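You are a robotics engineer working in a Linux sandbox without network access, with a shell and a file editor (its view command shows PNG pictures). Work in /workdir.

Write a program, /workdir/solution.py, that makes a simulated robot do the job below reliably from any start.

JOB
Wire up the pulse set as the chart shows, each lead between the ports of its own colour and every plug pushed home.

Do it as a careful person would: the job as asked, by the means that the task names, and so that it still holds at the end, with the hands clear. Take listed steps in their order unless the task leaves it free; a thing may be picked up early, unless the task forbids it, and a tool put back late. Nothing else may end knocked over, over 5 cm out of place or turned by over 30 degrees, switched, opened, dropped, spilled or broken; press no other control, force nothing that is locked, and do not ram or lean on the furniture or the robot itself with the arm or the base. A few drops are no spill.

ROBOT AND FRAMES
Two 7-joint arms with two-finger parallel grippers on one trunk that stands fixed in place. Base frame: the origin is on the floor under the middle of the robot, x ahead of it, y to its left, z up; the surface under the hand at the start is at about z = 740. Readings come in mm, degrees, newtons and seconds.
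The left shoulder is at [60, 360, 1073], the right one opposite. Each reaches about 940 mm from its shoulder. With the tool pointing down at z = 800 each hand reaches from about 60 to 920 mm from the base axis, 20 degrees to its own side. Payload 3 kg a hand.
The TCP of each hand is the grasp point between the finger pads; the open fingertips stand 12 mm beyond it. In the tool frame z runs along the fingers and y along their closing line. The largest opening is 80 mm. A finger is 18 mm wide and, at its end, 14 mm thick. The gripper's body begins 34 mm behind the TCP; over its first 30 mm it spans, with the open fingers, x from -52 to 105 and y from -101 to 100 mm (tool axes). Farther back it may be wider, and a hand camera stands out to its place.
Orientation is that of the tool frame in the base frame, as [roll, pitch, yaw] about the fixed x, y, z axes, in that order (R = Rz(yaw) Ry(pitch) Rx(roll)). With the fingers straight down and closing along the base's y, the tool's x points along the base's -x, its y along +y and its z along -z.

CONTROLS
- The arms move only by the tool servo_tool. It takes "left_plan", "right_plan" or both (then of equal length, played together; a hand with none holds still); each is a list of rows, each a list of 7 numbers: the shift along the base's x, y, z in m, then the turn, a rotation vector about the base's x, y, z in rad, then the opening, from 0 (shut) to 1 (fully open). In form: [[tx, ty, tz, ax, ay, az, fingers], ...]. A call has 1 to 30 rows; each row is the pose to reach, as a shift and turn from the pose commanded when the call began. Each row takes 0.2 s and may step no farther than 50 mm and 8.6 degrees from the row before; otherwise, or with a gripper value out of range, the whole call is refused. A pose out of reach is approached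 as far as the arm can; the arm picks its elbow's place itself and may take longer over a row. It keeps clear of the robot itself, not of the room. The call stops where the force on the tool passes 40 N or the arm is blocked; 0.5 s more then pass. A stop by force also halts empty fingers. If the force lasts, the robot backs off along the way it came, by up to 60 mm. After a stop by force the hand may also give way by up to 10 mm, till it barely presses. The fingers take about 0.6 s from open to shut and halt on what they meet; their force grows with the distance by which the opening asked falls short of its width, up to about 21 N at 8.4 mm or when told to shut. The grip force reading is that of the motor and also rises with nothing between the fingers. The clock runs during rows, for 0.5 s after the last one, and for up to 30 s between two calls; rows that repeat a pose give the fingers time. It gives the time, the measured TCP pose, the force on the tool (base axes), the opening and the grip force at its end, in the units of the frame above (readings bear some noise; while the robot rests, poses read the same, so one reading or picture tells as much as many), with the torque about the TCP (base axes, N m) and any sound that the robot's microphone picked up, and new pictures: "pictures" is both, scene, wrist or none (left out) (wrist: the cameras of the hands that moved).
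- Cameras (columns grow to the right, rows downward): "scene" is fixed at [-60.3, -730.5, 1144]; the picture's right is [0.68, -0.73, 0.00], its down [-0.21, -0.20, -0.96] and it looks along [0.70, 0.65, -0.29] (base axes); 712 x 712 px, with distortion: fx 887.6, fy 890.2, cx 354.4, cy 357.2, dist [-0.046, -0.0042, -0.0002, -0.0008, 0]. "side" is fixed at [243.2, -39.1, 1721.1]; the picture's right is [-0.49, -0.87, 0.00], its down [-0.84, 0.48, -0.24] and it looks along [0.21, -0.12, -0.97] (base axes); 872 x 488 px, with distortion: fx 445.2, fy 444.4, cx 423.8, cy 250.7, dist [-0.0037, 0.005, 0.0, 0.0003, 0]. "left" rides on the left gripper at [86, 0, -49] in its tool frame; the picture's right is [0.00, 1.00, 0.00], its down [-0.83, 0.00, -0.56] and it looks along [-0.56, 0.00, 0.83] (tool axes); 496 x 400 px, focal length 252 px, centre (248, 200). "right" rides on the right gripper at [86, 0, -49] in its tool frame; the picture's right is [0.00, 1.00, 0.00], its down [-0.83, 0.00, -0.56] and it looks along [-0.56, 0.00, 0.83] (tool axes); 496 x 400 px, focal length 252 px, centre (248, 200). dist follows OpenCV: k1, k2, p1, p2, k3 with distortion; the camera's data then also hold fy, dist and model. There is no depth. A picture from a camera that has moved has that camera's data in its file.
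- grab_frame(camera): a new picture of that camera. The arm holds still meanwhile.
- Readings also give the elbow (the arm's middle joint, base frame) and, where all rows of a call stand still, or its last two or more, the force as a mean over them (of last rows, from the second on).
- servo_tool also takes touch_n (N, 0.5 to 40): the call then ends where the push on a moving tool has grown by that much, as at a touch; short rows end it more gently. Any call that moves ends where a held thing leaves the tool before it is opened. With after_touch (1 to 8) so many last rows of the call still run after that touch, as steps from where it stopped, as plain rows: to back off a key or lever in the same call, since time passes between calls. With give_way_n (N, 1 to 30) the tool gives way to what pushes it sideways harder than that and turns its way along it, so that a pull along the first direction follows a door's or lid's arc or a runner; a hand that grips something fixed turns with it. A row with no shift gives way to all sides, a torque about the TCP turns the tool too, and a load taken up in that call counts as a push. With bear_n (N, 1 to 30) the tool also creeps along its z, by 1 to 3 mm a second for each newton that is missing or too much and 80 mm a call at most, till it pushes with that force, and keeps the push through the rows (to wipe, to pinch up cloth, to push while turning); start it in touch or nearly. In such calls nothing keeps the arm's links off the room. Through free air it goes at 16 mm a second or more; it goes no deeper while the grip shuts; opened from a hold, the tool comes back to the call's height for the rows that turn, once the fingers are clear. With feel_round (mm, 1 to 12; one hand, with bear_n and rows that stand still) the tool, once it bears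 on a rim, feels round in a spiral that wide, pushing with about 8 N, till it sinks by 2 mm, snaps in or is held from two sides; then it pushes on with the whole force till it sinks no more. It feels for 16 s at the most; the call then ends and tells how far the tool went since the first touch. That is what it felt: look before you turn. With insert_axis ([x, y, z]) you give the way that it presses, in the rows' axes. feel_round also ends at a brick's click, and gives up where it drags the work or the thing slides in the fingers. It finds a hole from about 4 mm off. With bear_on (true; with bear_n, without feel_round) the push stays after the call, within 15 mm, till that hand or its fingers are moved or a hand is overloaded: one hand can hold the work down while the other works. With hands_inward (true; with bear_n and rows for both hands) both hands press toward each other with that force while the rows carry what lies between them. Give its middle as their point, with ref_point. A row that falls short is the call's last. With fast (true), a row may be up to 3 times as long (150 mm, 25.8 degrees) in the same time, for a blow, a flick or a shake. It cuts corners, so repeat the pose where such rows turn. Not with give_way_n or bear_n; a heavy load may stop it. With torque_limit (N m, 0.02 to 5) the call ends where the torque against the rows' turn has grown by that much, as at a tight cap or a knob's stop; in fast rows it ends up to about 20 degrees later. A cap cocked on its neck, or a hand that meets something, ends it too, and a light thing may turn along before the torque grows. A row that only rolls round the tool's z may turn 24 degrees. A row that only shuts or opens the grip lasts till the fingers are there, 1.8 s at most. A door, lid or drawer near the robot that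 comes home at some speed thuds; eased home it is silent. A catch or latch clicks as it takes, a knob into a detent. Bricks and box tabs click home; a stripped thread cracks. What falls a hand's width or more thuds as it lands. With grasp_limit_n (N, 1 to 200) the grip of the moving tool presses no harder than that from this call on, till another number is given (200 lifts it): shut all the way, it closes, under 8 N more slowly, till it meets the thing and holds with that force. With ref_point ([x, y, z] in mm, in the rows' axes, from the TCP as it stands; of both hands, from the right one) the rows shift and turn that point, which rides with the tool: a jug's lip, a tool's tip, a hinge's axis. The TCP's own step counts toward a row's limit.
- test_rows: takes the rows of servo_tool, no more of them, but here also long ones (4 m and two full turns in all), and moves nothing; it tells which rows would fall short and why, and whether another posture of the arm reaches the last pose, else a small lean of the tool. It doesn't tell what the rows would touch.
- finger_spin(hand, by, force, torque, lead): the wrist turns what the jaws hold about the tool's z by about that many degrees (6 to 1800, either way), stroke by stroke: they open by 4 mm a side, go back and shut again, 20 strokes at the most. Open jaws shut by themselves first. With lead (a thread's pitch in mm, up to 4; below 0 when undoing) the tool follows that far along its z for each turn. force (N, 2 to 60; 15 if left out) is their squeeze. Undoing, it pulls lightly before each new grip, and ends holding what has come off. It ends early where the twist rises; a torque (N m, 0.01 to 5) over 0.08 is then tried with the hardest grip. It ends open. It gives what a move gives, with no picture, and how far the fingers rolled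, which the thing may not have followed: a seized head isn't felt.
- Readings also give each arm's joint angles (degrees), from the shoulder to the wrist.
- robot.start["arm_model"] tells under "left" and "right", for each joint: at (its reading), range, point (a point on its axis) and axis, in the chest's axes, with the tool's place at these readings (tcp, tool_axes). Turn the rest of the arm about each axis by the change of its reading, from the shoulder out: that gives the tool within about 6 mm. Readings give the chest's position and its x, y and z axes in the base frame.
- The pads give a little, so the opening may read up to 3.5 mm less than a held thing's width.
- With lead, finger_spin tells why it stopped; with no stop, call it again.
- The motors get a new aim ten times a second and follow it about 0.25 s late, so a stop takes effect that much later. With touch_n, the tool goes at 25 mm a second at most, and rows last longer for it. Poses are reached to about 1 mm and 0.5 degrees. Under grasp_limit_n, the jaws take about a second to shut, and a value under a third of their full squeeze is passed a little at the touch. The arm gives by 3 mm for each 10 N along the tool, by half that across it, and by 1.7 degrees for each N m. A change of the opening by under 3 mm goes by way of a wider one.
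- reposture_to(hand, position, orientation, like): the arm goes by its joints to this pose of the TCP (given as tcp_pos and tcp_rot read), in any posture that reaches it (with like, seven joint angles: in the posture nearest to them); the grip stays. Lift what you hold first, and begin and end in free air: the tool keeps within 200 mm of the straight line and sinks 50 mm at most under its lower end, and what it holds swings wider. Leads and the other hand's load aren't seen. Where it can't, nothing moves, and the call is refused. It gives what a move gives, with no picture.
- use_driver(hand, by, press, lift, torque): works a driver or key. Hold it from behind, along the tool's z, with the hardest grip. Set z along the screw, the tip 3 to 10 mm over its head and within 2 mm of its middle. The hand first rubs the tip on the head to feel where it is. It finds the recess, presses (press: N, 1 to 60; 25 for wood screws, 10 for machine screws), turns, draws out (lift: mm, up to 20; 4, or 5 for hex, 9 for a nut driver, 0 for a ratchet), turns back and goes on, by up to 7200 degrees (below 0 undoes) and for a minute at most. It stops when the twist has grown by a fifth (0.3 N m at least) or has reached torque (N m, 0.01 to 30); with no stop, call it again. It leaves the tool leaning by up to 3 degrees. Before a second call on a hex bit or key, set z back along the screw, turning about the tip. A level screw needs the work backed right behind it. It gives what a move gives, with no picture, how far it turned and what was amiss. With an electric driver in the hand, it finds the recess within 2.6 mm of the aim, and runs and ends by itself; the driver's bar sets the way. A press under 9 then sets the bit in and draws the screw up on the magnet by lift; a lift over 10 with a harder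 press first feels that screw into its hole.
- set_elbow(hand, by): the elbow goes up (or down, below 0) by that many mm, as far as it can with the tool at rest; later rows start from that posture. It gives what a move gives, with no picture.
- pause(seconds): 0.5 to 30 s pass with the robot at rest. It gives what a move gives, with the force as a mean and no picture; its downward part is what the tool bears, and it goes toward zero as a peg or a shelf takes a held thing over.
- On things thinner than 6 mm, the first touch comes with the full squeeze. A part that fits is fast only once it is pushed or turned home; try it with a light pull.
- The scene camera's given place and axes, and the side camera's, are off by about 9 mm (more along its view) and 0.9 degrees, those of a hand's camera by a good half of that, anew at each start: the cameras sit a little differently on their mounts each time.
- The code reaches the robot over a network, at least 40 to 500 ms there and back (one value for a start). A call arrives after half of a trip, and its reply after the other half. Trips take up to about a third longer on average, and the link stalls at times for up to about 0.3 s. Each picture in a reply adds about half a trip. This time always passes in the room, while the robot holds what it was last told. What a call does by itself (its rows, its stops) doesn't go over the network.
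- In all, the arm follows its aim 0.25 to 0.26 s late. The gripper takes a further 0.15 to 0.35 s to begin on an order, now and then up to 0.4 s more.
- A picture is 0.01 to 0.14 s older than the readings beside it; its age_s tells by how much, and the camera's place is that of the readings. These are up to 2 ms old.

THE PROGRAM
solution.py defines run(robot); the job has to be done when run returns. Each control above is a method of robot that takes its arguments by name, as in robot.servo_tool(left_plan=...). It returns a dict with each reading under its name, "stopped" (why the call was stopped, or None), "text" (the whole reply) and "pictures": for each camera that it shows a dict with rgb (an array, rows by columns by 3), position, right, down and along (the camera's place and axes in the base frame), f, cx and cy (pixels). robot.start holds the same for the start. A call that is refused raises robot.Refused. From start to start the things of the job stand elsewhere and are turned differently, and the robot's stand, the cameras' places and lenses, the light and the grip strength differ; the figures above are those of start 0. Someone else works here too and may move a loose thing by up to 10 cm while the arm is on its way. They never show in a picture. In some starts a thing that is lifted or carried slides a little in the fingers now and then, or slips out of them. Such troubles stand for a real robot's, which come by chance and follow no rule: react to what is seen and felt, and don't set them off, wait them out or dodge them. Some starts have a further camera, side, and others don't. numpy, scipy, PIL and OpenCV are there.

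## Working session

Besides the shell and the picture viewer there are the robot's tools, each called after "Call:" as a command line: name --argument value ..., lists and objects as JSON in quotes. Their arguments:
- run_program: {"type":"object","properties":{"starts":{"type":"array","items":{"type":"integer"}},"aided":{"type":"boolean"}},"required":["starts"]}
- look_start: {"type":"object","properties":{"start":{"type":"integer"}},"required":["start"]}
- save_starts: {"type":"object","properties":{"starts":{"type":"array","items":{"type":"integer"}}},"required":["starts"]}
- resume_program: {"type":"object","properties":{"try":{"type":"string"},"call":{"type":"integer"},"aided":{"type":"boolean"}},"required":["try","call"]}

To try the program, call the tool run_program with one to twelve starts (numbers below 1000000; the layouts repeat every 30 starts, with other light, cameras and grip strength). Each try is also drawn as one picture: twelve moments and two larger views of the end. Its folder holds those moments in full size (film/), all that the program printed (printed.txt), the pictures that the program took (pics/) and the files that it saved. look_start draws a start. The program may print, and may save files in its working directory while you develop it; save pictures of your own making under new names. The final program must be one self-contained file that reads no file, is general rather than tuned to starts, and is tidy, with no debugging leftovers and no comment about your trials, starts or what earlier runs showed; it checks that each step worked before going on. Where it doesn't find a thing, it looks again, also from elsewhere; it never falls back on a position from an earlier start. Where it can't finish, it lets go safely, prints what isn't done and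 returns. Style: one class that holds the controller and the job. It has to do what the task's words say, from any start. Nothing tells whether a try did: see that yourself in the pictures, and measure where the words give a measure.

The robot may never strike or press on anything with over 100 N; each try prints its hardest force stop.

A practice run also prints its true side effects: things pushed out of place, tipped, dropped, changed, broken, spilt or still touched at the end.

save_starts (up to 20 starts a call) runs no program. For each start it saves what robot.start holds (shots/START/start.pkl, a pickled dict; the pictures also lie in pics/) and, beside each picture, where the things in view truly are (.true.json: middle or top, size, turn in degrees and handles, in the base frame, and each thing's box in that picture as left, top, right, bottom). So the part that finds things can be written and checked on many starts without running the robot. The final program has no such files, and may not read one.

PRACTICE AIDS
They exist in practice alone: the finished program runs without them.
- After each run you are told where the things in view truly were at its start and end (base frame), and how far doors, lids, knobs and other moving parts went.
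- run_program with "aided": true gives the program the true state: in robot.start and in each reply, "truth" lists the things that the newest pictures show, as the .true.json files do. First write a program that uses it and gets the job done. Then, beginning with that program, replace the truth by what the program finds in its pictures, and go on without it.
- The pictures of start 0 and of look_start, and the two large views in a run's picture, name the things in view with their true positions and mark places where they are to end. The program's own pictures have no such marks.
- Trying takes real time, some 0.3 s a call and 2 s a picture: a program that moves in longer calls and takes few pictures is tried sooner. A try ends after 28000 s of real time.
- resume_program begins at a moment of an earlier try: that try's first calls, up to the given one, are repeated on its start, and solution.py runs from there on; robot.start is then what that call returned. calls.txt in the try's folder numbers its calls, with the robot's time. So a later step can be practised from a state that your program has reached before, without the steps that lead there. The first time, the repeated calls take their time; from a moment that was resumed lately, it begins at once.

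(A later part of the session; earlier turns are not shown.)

View /workdir/runs/025_start8/film.png

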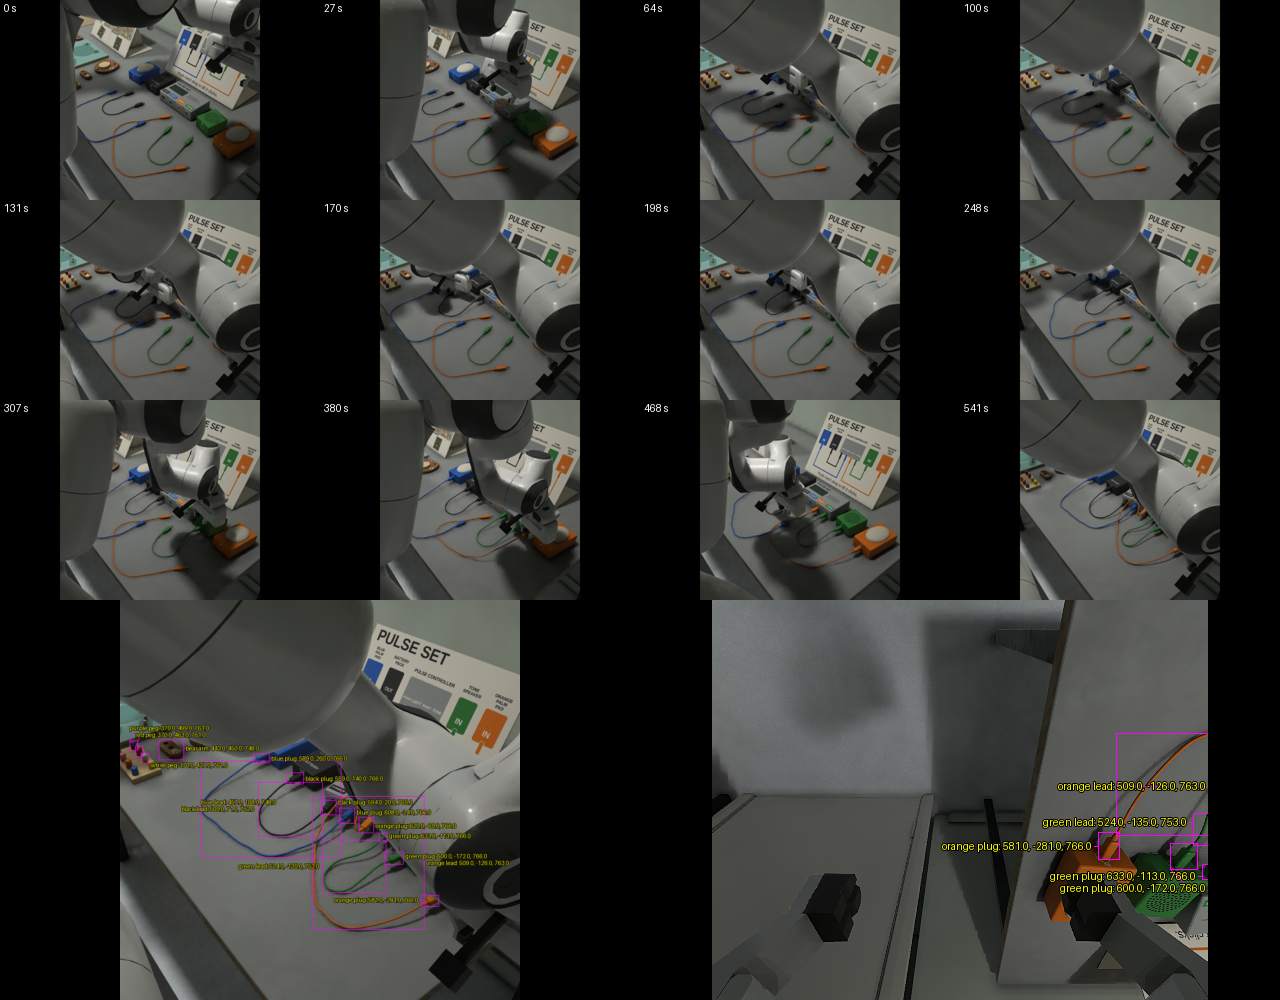

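```bash
cd /workdir; ls; ls dev; wc -l dev/a.py dev/b.py; cat dev/a.py
```

```text
__pycache__
dev
pics
runs
shots
solution.py
start0
a.py
an.py
an1.py
an2.py
an3.py
an4.py
b.py
b_017.py
base.py
e0.py
geo.py
j1.py
lay.py
lay0.png
lay1.png
ld.py
lint.py
logwrap.py
m.png
mk.sh
mont.py
ov.py
ov_scene0.png
ov_scene1.png
ov_side0.png
ov_side1.png
p1.py
p2.py
p3.py
solution_017.py
summ.py
t_black.py
t_cal.py
t_close.py
t_feat.py
t_feat2.py
t_full.py
t_plug.py
t_port.py
t_ring.py
t_ring2.py
v1.py
v2.py
z.png
z.py
z2.py
  383 dev/a.py
  466 dev/b.py
  849 total
"""Wires up the pulse set: four leads, eight plugs, each pushed in till it clicks.

All is found with the hand cameras. Lengths are in mm and angles in degrees, in the base frame.
A port is named (colour, "controller") or (colour, "box"); the yaw of a port or a plug is the way that the pin points.
"""
from itertools import product
from types import SimpleNamespace

import cv2
import numpy as np
from scipy import ndimage
from scipy.optimize import least_squares, minimize
from scipy.spatial.transform import Rotation

HANDS = {"left": 1, "right": -1}
COLOURS = ("black", "blue", "orange", "green")
PORTS = list(product(COLOURS, ("box", "controller")))
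CHANNEL = {"orange": 0, "green": 1, "blue": 2}
X, Y, UP = np.eye(3)

TABLE = 740.0
PORT_Z = TABLE + 26.0
REST_Z = TABLE + 6.5
CARRY_Z = TABLE + 80.0
SURVEY_Z = TABLE + 150.0

RING = 9.05
DISC = 8.4
FACE = {"box": 41.0, "controller": 24.0}
BODY = np.array([15.0, 6.5, 6.5])
ROUNDING = 2.4
CORNERS = np.array(list(product((-1, 1), repeat=3))) * (BODY - ROUNDING)
TAIL = ((-21.0, 3.7), (-23.5, 3.3), (-26.0, 2.9), (-31.0, 2.0))
PIN = {"black": 10.0, "blue": 14.0, "orange": 14.0, "green": 14.0}
GRIP = np.array([4.5, 0.0, 10.5])
AJAR = 24.0
LOADS = (4.0, 6.0, 7.5, 8.5, 9.5, 10.5, 11.5, 12.5)

FINGERS_DOWN = np.diag([-1.0, 1.0, -1.0])
CAMERA_PLACE = np.array([86.0, 0.0, -49.0])
CAMERA_AXES = Rotation.from_matrix([[0, -0.8268, -0.5625], [1, 0, 0], [0, -0.5625, 0.8268]]).as_matrix()
FINGER_ROW = 272
GIVE = np.array([0.2, 0.2, 0.3])


# Geometry

def turn(yaw, pitch=0.0, roll=0.0):
    return Rotation.from_euler("xyz", [roll, pitch, yaw], degrees=True).as_matrix()


def upright(yaw, pitch=0.0):
    return turn(yaw, pitch) @ FINGERS_DOWN


def heading(yaw):
    return np.array([np.cos(np.radians(yaw)), np.sin(np.radians(yaw)), 0.0])


def yaw_of(rot):
    return np.degrees(np.arctan2(-rot[0, 1], rot[1, 1]))


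def wrap(angle, middle=0.0):
    return (angle - middle + 180.0) % 360.0 - 180.0 + middle


def unit(vector):
    return vector / np.linalg.norm(vector, axis=-1, keepdims=True)


def at_height(point, z):
    return np.array([point[0], point[1], z])


def apart(one, other):
    """The distance as seen from above."""
    return np.linalg.norm((one - other)[..., :2], axis=-1)


# Pictures

def make_view(reply, hand, mount):
    """A hand camera's picture, white-balanced on the grey table, with the pose that it was taken from."""
    picture = reply["pictures"][hand]
    rgb = picture["rgb"].astype(np.float32) + 2.0
    tint = (rgb / rgb.mean(axis=2, keepdims=True))[::4, ::4].reshape(-1, 3)
    spread = np.ptp(tint, axis=1)
    rgb /= np.median(tint[spread <= max(0.4, np.percentile(spread, 20))], axis=0)
    view = SimpleNamespace(
        rgb=rgb, log=np.log(rgb), inks={}, f=picture["f"], centre=np.array([picture["cx"], picture["cy"]]) - 0.5,
        pos=np.array(reply[hand + "_tcp_pos"]), rot=turn(*reply[hand + "_tcp_rot"][::-1]))
    return place_camera(view, mount)


def place_camera(view, mount):
    view.eye = view.pos + view.rot @ (CAMERA_PLACE + mount[:3])
    view.axes = view.rot @ CAMERA_AXES @ Rotation.from_rotvec(mount[3:6], degrees=True).as_matrix()
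    return view


def project(view, points):
    local = (points - view.eye) @ view.axes
    return local[..., :2] / np.maximum(local[..., 2:], 1.0) * view.f + view.centre


def rays(view, pixels):
    flat = (pixels - view.centre) / view.f
    return np.concatenate([flat, np.ones_like(flat[..., :1])], axis=-1) @ view.axes.T


def on_plane(view, pixels, point, normal):
    ray = rays(view, pixels)
    return view.eye + ray * ((point - view.eye) @ normal / (ray @ normal))[..., None]


def in_picture(view, pixels, margin=2):
    return np.all(np.abs(pixels - view.centre) < view.centre - margin, axis=-1)


def in_plain_sight(view, points, margin=2):
    pixels = project(view, points)
    near = np.linalg.norm(points - view.eye, axis=-1) < 340
    return in_picture(view, pixels, margin) & (pixels[..., 1] < FINGER_ROW - margin) & near


def sample(image, pixels):
    grid = pixels.reshape(-1, *pixels.shape[-2:]).astype(np.float32)
    values = cv2.remap(image, grid, None, cv2.INTER_LINEAR, borderMode=cv2.BORDER_REPLICATE)
    return values.reshape(pixels.shape[:-1] + image.shape[2:])


def purity(log, colour):
    k = CHANNEL[colour]
    return log[..., k] - np.maximum(log[..., k - 1], log[..., k - 2])


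def hue_of(log):
    """The lead colour of some pixels; any grey counts as black."""
    strength, colour = max((np.percentile(purity(log, c), 30), c) for c in CHANNEL)
    if strength > 0.22:
        return colour
    return "black" if np.ptp(np.median(log - log.mean(axis=1, keepdims=True), axis=0)) < 0.22 else None


# Ports: a coloured disc in a white ring, on an upright face

def spokes(yaw, count):
    angle = np.linspace(0, 2 * np.pi, count, endpoint=False)[:, None]
    return np.cos(angle) * heading(yaw + 90) + np.sin(angle) * UP


def ring_candidates(view):
    """Places at port height where something light surrounds something darker."""
    white = cv2.GaussianBlur(view.log.min(axis=2), (0, 0), 0.6)
    grid = np.dstack(np.meshgrid(*map(np.arange, white.shape[::-1]))).astype(np.float32)
    slope = -unit(rays(view, grid))[..., 2]
    centres = on_plane(view, grid, PORT_Z * UP, UP)
    usable = (slope > 0.15) & (slope < 0.9) & (np.linalg.norm(centres - view.eye, axis=2) < 330)
    step = [(project(view, centres + axis) - grid).astype(np.float32) for axis in np.eye(3)]
    yaws = np.arange(-60, 61, 15)
    scores = []
    for yaw in yaws:
        ridge = []
        for spoke in spokes(yaw, 12).astype(np.float32):
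            along = sum(s * k for s, k in zip(step, spoke))
            ridge.append(np.tanh(1.5 * (sample(white, grid + along * 9.2) - sample(white, grid + along * 6.5))))
        scores.append(np.mean(ridge, axis=0) - np.std(ridge, axis=0))
    best = np.where(usable, np.max(scores, axis=0), -1)
    which = np.argmax(scores, axis=0)
    peaks = np.argwhere((best > 0.08) & (best == ndimage.maximum_filter(best, 11)))
    peaks = sorted(map(tuple, peaks), key=lambda p: -best[p])[:20]
    return [(centres[p], float(yaws[which[p]])) for p in peaks]


def ring_radii(view, pixels, centre, yaw):
    return np.linalg.norm(on_plane(view, pixels, centre, heading(yaw)) - centre, axis=1)


def fit_ring(view, centre, yaw, yaw_play=20.0, on_grey=None):
    """Fits the white ring, or on the light controller the disc's edge; share is the part of it that was seen."""
    white = view.rgb.min(axis=2)
    first = yaw
    for reach in (2.4, 1.6, 1.3):
        directions = spokes(yaw, 48)
        inner, line, outer = (sample(white, project(view, centre + directions * r)) for r in (6.0, RING, 12.0))
        if on_grey is None:
            on_grey = np.median(outer / inner) > max(1.3, np.median(line / outer))
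        radius = DISC if on_grey else RING
        radii = radius + np.arange(-reach, reach + 0.01, 0.05)
        grid = project(view, centre + directions[:, None] * radii[:, None])
        shades = sample(white, grid)
        peak = ndimage.gaussian_filter1d(shades, 6, axis=1, order=int(on_grey), mode="nearest").argmax(axis=1)
        pixels = grid[np.arange(len(peak)), peak]
        good = (peak > 2) & (peak < len(radii) - 3) & (shades.max(axis=1) > 1.2 * inner) & in_picture(view, pixels)
        if good.sum() < 9:
            return None
        pixels = pixels[good]

        def misfit(q):
            return np.r_[ring_radii(view, pixels, at_height(q, PORT_Z), q[2]) - radius - q[3],
                         0.3 * (q[2] - first) / yaw_play, 1.5 * q[3]]

        fit = least_squares(misfit, [centre[0], centre[1], yaw, 0.0], loss="cauchy", f_scale=0.3)
        centre, yaw = at_height(fit.x, PORT_Z), fit.x[2]
    distance = np.linalg.norm(centre - view.eye)
    close = np.abs(fit.fun[:-2]) < 0.0028 * distance
    return SimpleNamespace(pos=centre, yaw=yaw, pixels=pixels[close], share=close.sum() / 48, on_grey=on_grey,
                           distance=distance, swell=fit.x[3], radius=radius, view=view)


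def name_ring(view, ring):
    directions = spokes(ring.yaw, 24)
    collar, inner, outer = (sample(view.log, project(view, ring.pos + directions * r)) for r in (2.9, 6.0, 12.5))
    outer = outer[directions[:, 2] < 0.6]
    colour, around = hue_of(inner), hue_of(outer)
    collar, inner, outer = (np.median(log.min(axis=1)) for log in (collar, inner, outer))
    if colour is None or collar < inner + (0.1 if ring.distance < 220 else -0.05):
        return None
    if ring.on_grey:
        return (colour, "controller") if around == "black" and outer > inner + 0.3 else None
    return (colour, "box") if around == colour and -0.8 < outer - inner < 0.3 else None


def find_ports(view):
    """The empty ports in a view, by name."""
    found = {}
    for centre, yaw in ring_candidates(view):
        ring = fit_ring(view, centre, yaw)
        if ring and ring.share > 0.72 + ring.distance / 1800 and abs(ring.swell) < 1.1:
            name = name_ring(view, ring)
            if name:
                found.setdefault(name, ring)
    return found


def ring_shift(view, port, along, across, lowest=-1.0):
    """Which of these shifts best explains the ring, or the part of it above the lowest spoke."""
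    white = cv2.GaussianBlur(view.log.min(axis=2), (0, 0), 0.7)
    directions = np.array([spoke for spoke in spokes(port.yaw, 36) if spoke[2] >= lowest])
    shifts = np.array(list(product(along, across, [0.0]))) @ turn(port.yaw).T
    inner, line = (sample(white, project(view, port.pos + shifts[:, None] + directions * r)) for r in (7.4, RING))
    return shifts[np.tanh(2 * (line - inner)).mean(axis=1).argmax()]


def fit_mount(sightings):
    """How the camera sits on its mount, from rings seen in several poses, and how far the worst of them is off."""
    names = sorted({name for name, _ in sightings})
    first = [next([*r.pos[:2], r.yaw] for n, r in sightings if n == name) for name in names]

    def misfits(q):
        out = []
        for name, ring in sightings:
            x, y, yaw = q[6:].reshape(-1, 3)[names.index(name)]
            off = ring_radii(place_camera(ring.view, q), ring.pixels, np.array([x, y, PORT_Z]), yaw) - ring.radius
            out.append((off - 0.7 * off.mean()) * 150 / ring.distance)
        return out

    fit = least_squares(lambda q: np.concatenate([*misfits(q), q[:3] / 8, q[3:6] / 0.8]),
                        np.r_[np.zeros(6), np.ravel(first)], loss="soft_l1", f_scale=0.3)
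    return fit.x[:6], max(np.sqrt(np.mean(m ** 2)) for m in misfits(fit.x))


# Plugs: a rounded block with a tapered tail and a cable; its x runs toward the pin

def make_plug(colour, pos, rot, score=0.0):
    return SimpleNamespace(colour=colour, pos=pos, rot=rot, yaw=yaw_of(rot), score=score)


def ink_of(view, colour):
    """How much each pixel has of a lead's colour, and the structure tensor of the fine detail in that."""
    if colour not in view.inks:
        log = cv2.GaussianBlur(view.log, (0, 0), 0.7)
        ink = -3 * log.max(axis=2) if colour == "black" else 5 * purity(log, colour)
        down, right = np.gradient(ink - cv2.GaussianBlur(ink, (0, 0), 1.5))
        grain = cv2.GaussianBlur(np.dstack([right * right, right * down, down * down]), (0, 0), 1.0)
        view.inks[colour] = ink, grain
    return view.inks[colour]


def outline(view, plug):
    """Points on the plug's outline, their outward normals and the part that each belongs to."""
    eye = (view.eye - plug.pos) @ plug.rot
    sight = unit(-eye)
    across = unit(np.cross(sight, X))
    ahead = np.cross(across, sight)
    spread = (CORNERS - eye) / ((CORNERS - eye) @ sight)[:, None]
    marks = []
    for side in (-1, 1):
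        for part, angle in (("nose", 2), ("nose", 10), ("nose", 40), ("shoulder", 125), ("shoulder", 145)):
            normal = ahead * np.cos(np.radians(angle)) + side * across * np.sin(np.radians(angle))
            marks.append((part, CORNERS[np.argmax(spread @ normal)] + ROUNDING * normal, normal))
        normals = side * unit(np.cross(CORNERS - eye, X))
        k = np.argmin(normals @ sight)
        for x in np.linspace(-11, 11, 6):
            marks.append((f"side{side}", [x, *CORNERS[k, 1:]] + ROUNDING * normals[k], normals[k]))
        marks += [(f"tail{side}", x * X + radius * side * across, side * across) for x, radius in TAIL]
    parts, points, normals = map(np.array, zip(*marks))
    return plug.pos + points @ plug.rot.T, normals @ plug.rot.T, parts


def likeness(view, plug, slides=0.0, enough=2.0):
    """Up to 1: how well all parts of the outline, slid by so many pixels, lie on sharp steps of ink."""
    ink, grain = ink_of(view, plug.colour)
    points, normals, parts = outline(view, plug)
    sheen = 0.3 if plug.colour == "black" else 0.0
    inner, rim, outer = (project(view, points + normals * (gap - sheen)) for gap in (-1.1, 0, 1.1))
    step = sample(ink, inner + slides) - sample(ink, outer + slides)
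    a, b = unit(outer - inner).T
    tensor = sample(grain, rim + slides)
    across, along = (np.sqrt(np.abs((tensor * np.c_[p * p, 2 * p * q, q * q]).sum(axis=-1)))
                     for p, q in ((a, b), (-b, a)))
    marks = sum(sign / np.hypot(enough, sign) for sign in (step, 20 * (across - along))) / 2
    marks *= in_picture(view, rim + slides)
    each = np.sort([marks[..., parts == part].mean(axis=-1) for part in set(parts)], axis=0)
    return (each.mean(axis=0) + each[:3].mean(axis=0)) / 2


def match_plug(views, plug, reach=10.0, swing=180.0):
    """The best coarse match within so far of the plug's place and yaw."""
    span = np.arange(-reach, reach + 0.01, 1.25)
    shifts = np.array(list(product(span, span, [0.0])))
    slides = [(project(view, plug.pos + shifts) - project(view, plug.pos))[:, None] for view in views]
    matches = []
    for yaw in plug.yaw + np.arange(-swing, swing + 0.01, 7.5):
        turned = make_plug(plug.colour, plug.pos, turn(yaw))
        scores = np.mean([likeness(view, turned, slide) for view, slide in zip(views, slides)], axis=0)
        matches.append(make_plug(plug.colour, plug.pos + shifts[scores.argmax()], turned.rot, scores.max()))
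    return max(matches, key=lambda match: match.score)


def refine_plug(views, plug, free=("x", "y", "yaw")):
    """The best fine match, changing only these of x, y, z, pitch and yaw, in the plug's own axes."""
    def moved(values):
        x, y, z, pitch, yaw = (dict(zip(free, values)).get(axis, 0.0) for axis in ("x", "y", "z", "pitch", "yaw"))
        return make_plug(plug.colour, plug.pos + plug.rot @ [x, y, z], plug.rot @ turn(3 * yaw, 3 * pitch))

    fit = minimize(lambda values: -sum(likeness(view, moved(values), enough=8.0) for view in views),
                   np.zeros(len(free)), method="Nelder-Mead",
                   options={"initial_simplex": np.eye(len(free) + 1, len(free)), "xatol": 0.05, "fatol": 0.01})
    best = moved(fit.x)
    best.score = np.mean([likeness(view, best) for view in views])
    return best


def trace_cable(view, plug, length):
    """The arc from the plug's tail that best follows a thin line of its colour, and how clearly it does, up to 1."""
    run = np.arange(3.0, length, 3.0)
    yaws = plug.yaw + np.array([kink + bend * run for kink, bend in product(range(-20, 21, 5), np.arange(-8, 9) / 5)])
    ahead = np.dstack([np.cos(np.radians(yaws)), np.sin(np.radians(yaws)), np.zeros_like(yaws)])
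    paths = plug.pos - 27 * plug.rot[:, 0] - 3 * np.cumsum(ahead, axis=1)
    left, middle, right = (sample(ink_of(view, plug.colour)[0], project(view, paths + gap * np.cross(UP, ahead)))
                           for gap in (-3.5, 0, 3.5))
    scores = np.tanh(np.maximum(middle - np.maximum(left, right), 0)).mean(axis=1)
    return SimpleNamespace(points=paths[scores.argmax()], yaws=yaws[scores.argmax()], score=scores.max())


def blobs(view, colour):
    """Places on the table with a lump of this colour, thicker than a cable and narrower than a box."""
    span = np.arange(-330, 330, 1.5)
    table = on_plane(view, view.centre, REST_Z * UP, UP) + span[:, None, None] * X + span[:, None] * Y
    flat = sample(ink_of(view, colour)[0], project(view, table))
    thick, wide = (cv2.morphologyEx(flat, cv2.MORPH_OPEN, cv2.getStructuringElement(cv2.MORPH_ELLIPSE, (n, n)))
                   for n in (7, 23))
    lumps = cv2.GaussianBlur(thick - wide, (0, 0), 4) * in_plain_sight(view, table)
    peaks = np.argwhere((lumps > 0.15) & (lumps == ndimage.maximum_filter(lumps, 9)))
    return [table[p] for p in sorted(map(tuple, peaks), key=lambda p: -lumps[p])[:20]]


def find_plugs(view, colour):
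    """What looks like a plug of this colour on the table, the likeliest first."""
    found = []
    for spot in blobs(view, colour):
        if hue_of(sample(view.log, project(view, spot + 2 * np.sign(CORNERS)))) != colour:
            continue
        plug = match_plug([view], make_plug(colour, spot, turn(0)))
        if plug.score > 0.28:
            plug = refine_plug([view], plug)
            plug.score *= 0.3 + 0.7 * trace_cable(view, plug, 30).score
            if plug.score > 0.3:
                found.append(plug)
    found.sort(key=lambda plug: -plug.score)
    return [plug for k, plug in enumerate(found) if all(apart(plug.pos, other.pos) > 12 for other in found[:k])]
```

```bash
cd /workdir; sed -n 1,420p dev/b.py
```

```text
class PulseSet:
    """Moves the arms and does the job. A step that doesn't work out raises RuntimeError and is tried anew."""

    def __init__(self, robot):
        self.robot = robot
        self.now = robot.start
        self.hand = "left"
        self.opening = 80.0
        self.mount = {}
        self.ports = {}
        self.loose = {colour: [] for colour in COLOURS}
        self.seated = set()
        self.setbacks = dict.fromkeys(PORTS, 0)
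        self.phantoms = []
        self.held = None

    # Moving

    def pose(self):
        return np.array(self.now[self.hand + "_tcp_pos"]), turn(*self.now[self.hand + "_tcp_rot"][::-1])

    def force(self):
        return np.array(self.now.get(self.hand + "_mean force", self.now[self.hand + "_wrist_force"]))

    def width(self):
        return self.now[self.hand + "_opening"]

    def stretch(self, hand, point):
        shoulder = self.now["chest position"] + np.array([60, 360 * HANDS[hand], 0]) @ self.now["chest axes"]
        return apart(point, shoulder)

    def move(self, pos=None, rot=None, opening=None, step=30.0, rest=1, pictures="none", **options):
        """Goes straight to a pose, turning the way round that the wrist allows; True if nothing stopped it."""
        self.opening = self.opening if opening is None else opening
        from_pos, from_rot = self.pose()
        shift = np.zeros(3) if pos is None else pos - from_pos
        rot = from_rot if rot is None else rot
        from_yaw, yaw = (wrap(yaw_of(r), -60 * HANDS[self.hand]) for r in (from_rot, rot))
        swing = np.clip(yaw - from_yaw, -150, 150)
        tilt = Rotation.from_matrix(turn(from_yaw - yaw) @ rot @ from_rot.T).as_rotvec(degrees=True)
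        count = int(np.ceil(max(np.linalg.norm(shift) / step, np.hypot(swing, np.linalg.norm(tilt)) / 7, 1)))
        count = min(count, 30 - rest)
        rows = []
        for share in np.minimum(np.arange(1, count + rest + 1) / count, 1):
            spin = Rotation.from_matrix(turn(swing * share)) * Rotation.from_rotvec(tilt * share, degrees=True)
            rows.append(np.r_[shift * share / 1000, spin.as_rotvec(), self.opening / 80].tolist())
        self.now = self.robot.servo_tool(**{self.hand + "_plan": rows}, pictures=pictures, **options)
        if abs(yaw - from_yaw) > 150 and not self.now["stopped"]:
            return self.move(pos, rot, step=step, rest=rest, pictures=pictures, **options)
        return not self.now["stopped"] and "out of reach" not in self.now["text"]

    def look(self, pos=None, rot=None, **options):
        self.move(pos, rot, rest=2, pictures="wrist", **options)
        return make_view(self.now, self.hand, self.mount.get(self.hand, np.zeros(6)))

    def rise(self, z=CARRY_Z):
        pos = self.pose()[0]
        if pos[2] < z - 5:
            self.move(at_height(pos, z), step=15)

    def park(self):
        self.rise(SURVEY_Z)
        self.move(np.array([420, 480 * HANDS[self.hand], TABLE + 220]), upright(0), opening=80)

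    def use(self, hand):
        """Makes this the working hand, with the other one out of its way."""
        if hand != self.hand:
            self.park()
            self.hand = hand

    # Finding things

    def lookouts(self):
        """Places to look from, the likeliest first; none is so far ahead that the hand would meet the chart."""
        for x, y in product((450, 530, 610, 690, 370), (100, 290)):
            if not self.ports:
                yield np.array([x, y * HANDS[self.hand], SURVEY_Z])
        for beyond, y in [*product((-35, -130, 20), (100, 290)), *product((-70, 0, -200), (-20, 195, 400))]:
            if self.ports:
                row = np.median([port.pos[0] for port in self.ports.values()])
                yield np.array([row + beyond, y * HANDS[self.hand], SURVEY_Z])

    def calibrate(self):
        """Finds how this hand's camera sits, by looking at some ports from several sides."""
        for lookout in self.lookouts():
            ports = find_ports(self.look(lookout, upright(0, 8), opening=80))
            self.ports.update(ports)
            if len(ports) < 2:
                continue
            port = min(ports.values(), key=lambda ring: self.stretch(self.hand, ring.pos) - 200 * ring.on_grey)
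            seen = []
            for swing, back, z in ((0, 80, CARRY_Z + 40), (-35, 25, CARRY_Z), (0, 25, CARRY_Z), (35, 25, CARRY_Z)):
                yaw = port.yaw + swing
                seen += find_ports(self.look(at_height(port.pos - back * heading(yaw), z), upright(yaw))).items()
            seen = [(name, ring) for name, ring in seen
                    if sum(name == other and apart(ring.pos, twin.pos) < 25 for other, twin in seen) > 1]
            if len(seen) >= 7 and len({id(ring.view) for _, ring in seen}) == 4:
                mount, worst = fit_mount(seen)
                print("MOUNT", self.hand, mount.round(2), round(worst, 2), len(seen))  #D
                if worst < 0.4:
                    self.mount[self.hand] = mount
                    return

    def open_ports(self, colour):
        return [name for name in PORTS if name[0] == colour and name not in self.seated]

    def may_be_loose(self, view, plug):
        """False for what is on a box, is a seated plug, or has twice turned out to be no plug."""
        raised = on_plane(view, project(view, plug.pos), PORT_Z * UP, UP)
        for name, port in self.ports.items():
            depth, aside, _ = (plug.pos - port.pos) @ turn(port.yaw)
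            if depth > 5 and abs(aside) < 35:
                return False
            if name in self.seated and apart(raised, port.pos - BODY[0] * heading(port.yaw)) < 12:
                return False
        return sum(other.colour == plug.colour and apart(other.pos, plug.pos) < 12 for other in self.phantoms) < 2

    def take_stock(self, view):
        """Updates the known ports and loose plugs from one view."""
        for name, ring in find_ports(view).items():
            old = self.ports.get(name)
            if ring.share > 0.92:
                self.seated.discard(name)
            if name not in self.seated and (not old or ring.distance < 270 or apart(ring.pos, old.pos) > 5):
                self.ports[name] = ring
        for colour in COLOURS:
            if not self.open_ports(colour):
                self.loose[colour] = []
                continue
            found = [plug for plug in find_plugs(view, colour) if self.may_be_loose(view, plug)]
            for old in self.loose[colour]:
                if all(apart(old.pos, plug.pos) > 12 for plug in found):
                    if not in_plain_sight(view, old.pos + np.outer((-55, 15), old.rot[:, 0]), 15).all():
                        found.append(old)
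            self.loose[colour] = sorted(found, key=lambda plug: -plug.score)
        print("STOCK", {c[:3]: [(*p.pos[:2].round().astype(int).tolist(), round(p.yaw), round(float(p.score), 2)) for p in ps] for c, ps in self.loose.items() if ps}, len(self.ports))  #D

    def knows(self, colour):
        names = self.open_ports(colour)
        return set(names) <= set(self.ports) and sum(plug.score > 0.45 for plug in self.loose[colour]) >= len(names)

    def search(self, colours):
        """Looks from one place after another till the ports and plugs of these colours are known."""
        slant = (0, 20, -20)[sum(self.setbacks.values()) % 3]
        for lookout in self.lookouts():
            if all(map(self.knows, colours)):
                return
            self.take_stock(self.look(lookout, upright(slant, 8), opening=80))

    def look_over(self, spot):
        self.take_stock(self.look(at_height(spot + 10 * X, SURVEY_Z), upright(0, 8), opening=80))

    # Choosing the next plug

    def pairs(self):
        """Loose plugs with the ports that they go to, left to left so that no lead is twisted."""
        for colour in COLOURS:
            plugs = self.loose[colour][:len(self.open_ports(colour))]
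            names = [name for name in self.open_ports(colour) if name in self.ports]
            if len(plugs) == len(names):
                yield from zip(sorted(plugs, key=lambda plug: plug.pos[1]),
                               sorted(names, key=lambda name: self.ports[name].pos[1]))
            elif plugs and names:
                yield min(product(plugs, names), key=lambda pair: apart(pair[0].pos, self.ports[pair[1]].pos))

    def hand_for(self, *places):
        return min(self.mount, key=lambda hand: max(
            680 - 10 * (hand == self.hand), *(self.stretch(hand, place) for place in places)))

    def cost(self, pair):
        """High where the lead would come to lie across plugs that are still to be picked up."""
        plug, name = pair
        port = self.ports[name]
        t = np.linspace(0, 1, 30)[:, None]
        bend, end = port.pos - 110 * heading(port.yaw), plug.pos - 70 * heading(plug.yaw)
        path = (1 - t) ** 2 * port.pos + 2 * t * (1 - t) * bend + t ** 2 * end
        covered = sum((np.exp(-(apart(path, other.pos) / 32) ** 2) * (3 - 2 * t[:, 0])).max()
                      for other, _ in self.pairs() if other is not plug)
        return (covered + 1.5 * self.setbacks[name] + 0.001 * apart(plug.pos, port.pos)
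                + 0.4 * (self.hand_for(plug.pos, port.pos) != self.hand) + 0.1 * (name[1] == "controller")
                - 0.3 * (name[0] in ("black", "green")))

    # Picking up and putting down

    def sight_plug(self, plug):
        """Comes over the plug, following it if it has been moved; returns it as seen from one side, and that view."""
        for side in (1, -1, 1):
            rot = self.grip_for(plug.yaw)
            view = self.look(at_height(plug.pos + rot @ [5, 45 * side, 0], CARRY_Z), upright(yaw_of(rot)), opening=AJAR)
            found = [other for other in find_plugs(view, plug.colour) if self.may_be_loose(view, other)
                     and all(apart(other.pos, mate.pos) > 12 for mate in self.loose[plug.colour])]
            if found:
                expected, plug = plug, max(found, key=lambda other: other.score - apart(other.pos, plug.pos) / 200)
                if apart(plug.pos, expected.pos) < 20 and abs(wrap(plug.yaw - expected.yaw)) < 30:
                    return plug, view
        self.phantoms.append(plug)
        raise RuntimeError("the plug is not where it was seen")

    def grip_for(self, yaw, *places):
        """The tool's orientation on a plug: reversed if the wrist can't turn so far, leaning to reach far places."""
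        far = any(self.stretch(self.hand, place) > 765 for place in places)
        return upright(yaw + 180 * (wrap(yaw) * HANDS[self.hand] > 85), -12 if far else -3)

    def room(self, point, yaw):
        """How far the open fingers at this place stay from the boxes and the seated plugs."""
        fingers = point + np.array(list(product((-9, 9), range(-28, 29, 7), [0]))) @ turn(yaw).T
        gaps = []
        for name, port in self.ports.items():
            depth, aside, _ = ((fingers - port.pos) @ turn(port.yaw)).T
            gaps.append(np.maximum(-depth, np.abs(aside) - FACE[name[1]]))
            if name in self.seated:
                gaps.append(np.maximum(-depth - 55, np.abs(aside) - BODY[1]))
        return np.min(gaps)

    def pinch(self, target, rot):
        """Feels its way down and shuts the fingers; False if something is in the way."""
        if self.move(target + 6 * UP, rot, step=3, touch_n=4):
            self.move(target, rot, step=1.5, touch_n=4)
        if np.linalg.norm(self.pose()[0] - target) > 3:
            return False
        self.move(opening=0)
        return True

    def pick(self, plug, port):
        """Grips the plug near its nose and lifts it; True if it is held level and from behind."""
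        plug, far = self.sight_plug(plug)
        if self.room(plug.pos + plug.rot @ GRIP, plug.yaw) < 2:
            self.tow(plug, port)
            raise RuntimeError("the plug was hemmed in")
        rot = self.grip_for(plug.yaw, plug.pos, port.pos)
        self.move(at_height(plug.pos, CARRY_Z), rot)
        near = self.look(plug.pos + plug.rot @ GRIP + 32 * UP, step=5, touch_n=4)
        plug = refine_plug([far, near], match_plug([far, near], plug, 5, 7.5))
        lying = refine_plug([far, near], plug, ("x", "y", "z", "pitch", "yaw"))
        print("PLUG", plug.pos.round(1), round(plug.yaw, 1), "%.2f %.2f %.2f" % (plug.score, lying.score, likeness(near, lying)), "dz %.1f pitch %.1f" % (lying.pos[2] - REST_Z, np.degrees(lying.rot[2, 0])))  #D
        if likeness(near, lying) < 0.3 or lying.pos[2] > REST_Z + 13:
            self.phantoms.append(plug)
            raise RuntimeError("no loose plug is under the hand")
        level = lying.pos[2] < REST_Z + 3.3 or lying.score < plug.score + 0.08
        plug = plug if level else lying
        rot = turn(wrap(2 * (plug.yaw - yaw_of(rot))) / 2) @ rot
        view = self.pinch(plug.pos + plug.rot @ GRIP, rot) and self.look()
        if not view or self.width() > 14.5:
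            self.let_go()
            self.tow(plug, port)
            raise RuntimeError("something lay on the plug or beside it")
        pos = (plug.pos - view.pos) @ view.rot * (1, 0, 1)
        self.held = make_plug(plug.colour, pos, rot.T @ plug.rot)
        self.check_grip()
        gripped = refine_plug([view], self.plug_in_hand(), ("x", "y"))
        self.held.pos = pos + np.clip((gripped.pos - view.pos) @ view.rot - pos, -2, 2)
        print("HELD", pos.round(2), self.held.pos.round(2), round(gripped.score, 2))  #D
        self.rise()
        self.check_grip()
        return level and self.held.rot[0, 0] < 0

    def tow(self, plug, port):
        """Draws a plug back from the boxes by its tail or its cable, wherever the fingers have room."""
        view = self.look(at_height(plug.pos - 30 * heading(plug.yaw), CARRY_Z + 20), self.grip_for(plug.yaw))
        cable = trace_cable(view, plug, 70)
        holds = [(plug.pos - back * plug.rot[:, 0], plug.yaw) for back in (12, 24)]
        holds += zip(cable.points[3::4], cable.yaws[3::4])
        for point, yaw in sorted(holds, key=lambda hold: -min(self.room(*hold), 3))[:4]:
            rot = self.grip_for(yaw)
            self.move(at_height(point, CARRY_Z), rot, opening=20)
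            caught = self.pinch(at_height(point, TABLE + 14), rot) and self.move(rest=3) and self.width() > 0.7
            print("TOW", point.round(), round(yaw), round(self.room(point, yaw), 1), caught, self.width())  #D
            if caught:
                self.move(self.pose()[0] + 3 * UP - 50 * heading(port.yaw), step=4, touch_n=3)
            self.let_go()
            if caught:
                return

    def check_grip(self):
        if self.width() < 9:
            raise RuntimeError("the plug is not in the fingers")

    def plug_in_hand(self):
        pos, rot = self.pose()
        return make_plug(self.held.colour, pos + rot @ self.held.pos, rot @ self.held.rot)

    def tool_for(self, pos, yaw):
        """The tool's pose that brings the held plug level to this place and yaw."""
        rot = turn(yaw) @ self.held.rot.T
        return pos - rot @ self.held.pos, rot

    def put_down(self, port):
        """Lays the held plug on bare table in front of its port, pointing at it."""
        others = [plug.pos for plugs in self.loose.values() for plug in plugs]
        spots = [at_height(port.pos + turn(port.yaw) @ (-back, aside, 0), REST_Z)
                 for back, aside in ((80, 0), (105, 22), (105, -22), (130, 0), (60, 0), (150, 35), (150, -35))]
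        spots.sort(key=lambda spot: sum(apart(spot, other) < 50 for other in others))
        for spot in spots[:4]:
            pos, rot = self.tool_for(spot, port.yaw)
            self.rise()
            self.move(at_height(pos, CARRY_Z), rot, step=20)
            if self.move(pos + 7 * UP, step=5, touch_n=3) and self.move(pos + UP, step=1, touch_n=2):
                break
        self.let_go()

    def let_go(self):
        self.move(opening=AJAR)
        self.held = None
        self.rise()

    # Plugging in

    def sight_port(self, name):
        """Carries the plug to just beside the port, from where the camera sees past it, and finds the port anew."""
        port = self.ports[name]
        side = np.copysign(1, (self.pose()[0] - port.pos) @ heading(port.yaw + 90))
        for back, aside, up in ((35, 40, 0), (35, -40, 0), (70, 55, 55), (70, -55, 55), (130, 60, 70), (10, -60, 40)):
            pos = at_height(port.pos + turn(port.yaw) @ (-back, side * aside, 0), CARRY_Z + up)
            found = find_ports(self.look(pos, upright(port.yaw), step=20))
            self.check_grip()
            if name in found:
                self.ports[name] = found[name]
                return found[name]
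        del self.ports[name]
        raise RuntimeError("the port is not where it was seen")

    def before(self, port, gap):
        """The tool's pose with the pin's tip so far in front of the port."""
        return self.tool_for(port.pos - (gap + PIN[self.held.colour] + BODY[0]) * heading(port.yaw), port.yaw)

    def tip_from(self, port):
        """Where the pin's tip is: into the port, to its left and above it."""
        plug = self.plug_in_hand()
        return (plug.pos + (PIN[plug.colour] + BODY[0]) * plug.rot[:, 0] - port.pos) @ turn(port.yaw)

    def line_up(self, name):
        """Brings the pin to just in front of the hole, measuring the port on the way."""
        port = self.sight_port(name)
        pos, rot = self.before(port, 28)
        self.move(at_height(pos, CARRY_Z), rot, step=20)
        for gap in (28, 17):
            view = self.look(*self.before(port, gap), step=5, touch_n=4)
            self.check_grip()
            shift = ring_shift(view, port, np.arange(-12, 12.1, 0.75), np.arange(-8, 8.1, 0.5))
            ring = fit_ring(view, port.pos + shift, port.yaw, 1.0, port.on_grey)
            print("RING", shift.round(1), ring and (((ring.pos - port.pos) @ turn(port.yaw)).round(2), round(ring.yaw, 1), round(ring.share, 2)))  #D
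            if self.now["stopped"] or not ring or ring.share < 0.5:
                raise RuntimeError("the port is not clear in front of the plug")
            port = self.ports[name] = ring
        for gap in (11, 7, 4.5, 3, 2.5, 2.5):
            self.move(*self.before(port, gap), step=2)
            print("GAP", self.tip_from(port).round(2))  #D
            if gap < 4 and np.linalg.norm(self.tip_from(port)[1:]) < 0.5:
                break
        return port

    def sunk(self):
        """How far the held plug's middle is below the ports."""
        return PORT_Z - self.plug_in_hand().pos[2]

    def push_home(self, port):
        """Pushes till the plug clicks. Bearing down gives the loose box a footing; dipping the nose avoids a jam."""
        ahead, aside = heading(port.yaw), heading(port.yaw + 90)
        pos, rot = self.before(port, -3.5)
        self.move(pos - 0.3 * UP, rot, step=1, rest=3)
        print("ENTER", self.tip_from(port).round(2))  #D
        for load in LOADS:
            pos, rot = self.pose()
            pos += 3.5 * ahead + GIVE[1] * (self.force() @ aside) * aside
            dip = Rotation.from_rotvec(np.clip(1.8 + 1.5 * self.sunk(), 0, 4) * aside, degrees=True)
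            self.move(pos, dip.as_matrix() @ rot, step=0.5, rest=3, bear_n=load)
            print("PUSH", load, self.tip_from(port).round(2), "sunk %.1f" % self.sunk(), "SNAP" * ("snap" in self.now["text"]))  #D
            if "snap" in self.now["text"]:
                return True
            self.check_grip()
            if self.sunk() > 6:
                raise RuntimeError("the pin missed the hole")
        return False

    def holds_fast(self, port):
        """Tries a plug with a light pull, bearing down: the hand sinks if the pin comes out."""
        self.move(self.pose()[0] - 24 * heading(port.yaw), step=1, rest=3, bear_n=4)
        self.check_grip()
        return self.sunk() < 6

    def plug_in(self, name):
        port = self.line_up(name)
        if not self.push_home(port) and not self.holds_fast(port):
            raise RuntimeError("the plug did not click")
        pos, rot = self.before(port, 1 - PIN[self.held.colour])
        self.move(pos + GIVE * self.force(), rot, step=1)
        self.seated.add(name)
        self.let_go()

    def connect(self, plug, name):
        port = self.ports[name]
        self.use(self.hand_for(plug.pos, port.pos))
        self.loose[plug.colour] = [other for other in self.loose[plug.colour] if other is not plug]
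        print("CONNECT", name, self.hand, plug.pos.round(), round(plug.yaw), port.pos.round(), round(port.yaw))  #D
        try:
            if not self.pick(plug, port):
                raise RuntimeError("the plug has to be gripped anew")
            self.plug_in(name)
            print("RESULT", name, "ok")  #D
        except (RuntimeError, self.robot.Refused) as trouble:
            print(f"{name[0]} lead, {name[1]} end: {trouble}")
            print("RESULT", name, trouble)  #D
            self.setbacks[name] += 1
            self.back_out(self.ports.get(name, port))
        if self.open_ports(plug.colour):
            self.look_over(np.mean([other.pos for other in self.loose[plug.colour][:1] + [plug]], axis=0))

    def back_out(self, port):
        """Frees the hand after a setback, laying down what it holds."""
        if not self.held or self.width() < 2:
            return self.let_go()
        depth, aside, _ = self.tip_from(port)
        if depth > -12 and abs(aside) < 10 and self.pose()[0][2] < CARRY_Z - 20:
            self.move(self.pose()[0] - (depth + 14) * heading(port.yaw) + 2 * UP, step=2)
        self.put_down(port)

    def next_pair(self):
        """The plug and port to do next, searching again if none is known."""
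```

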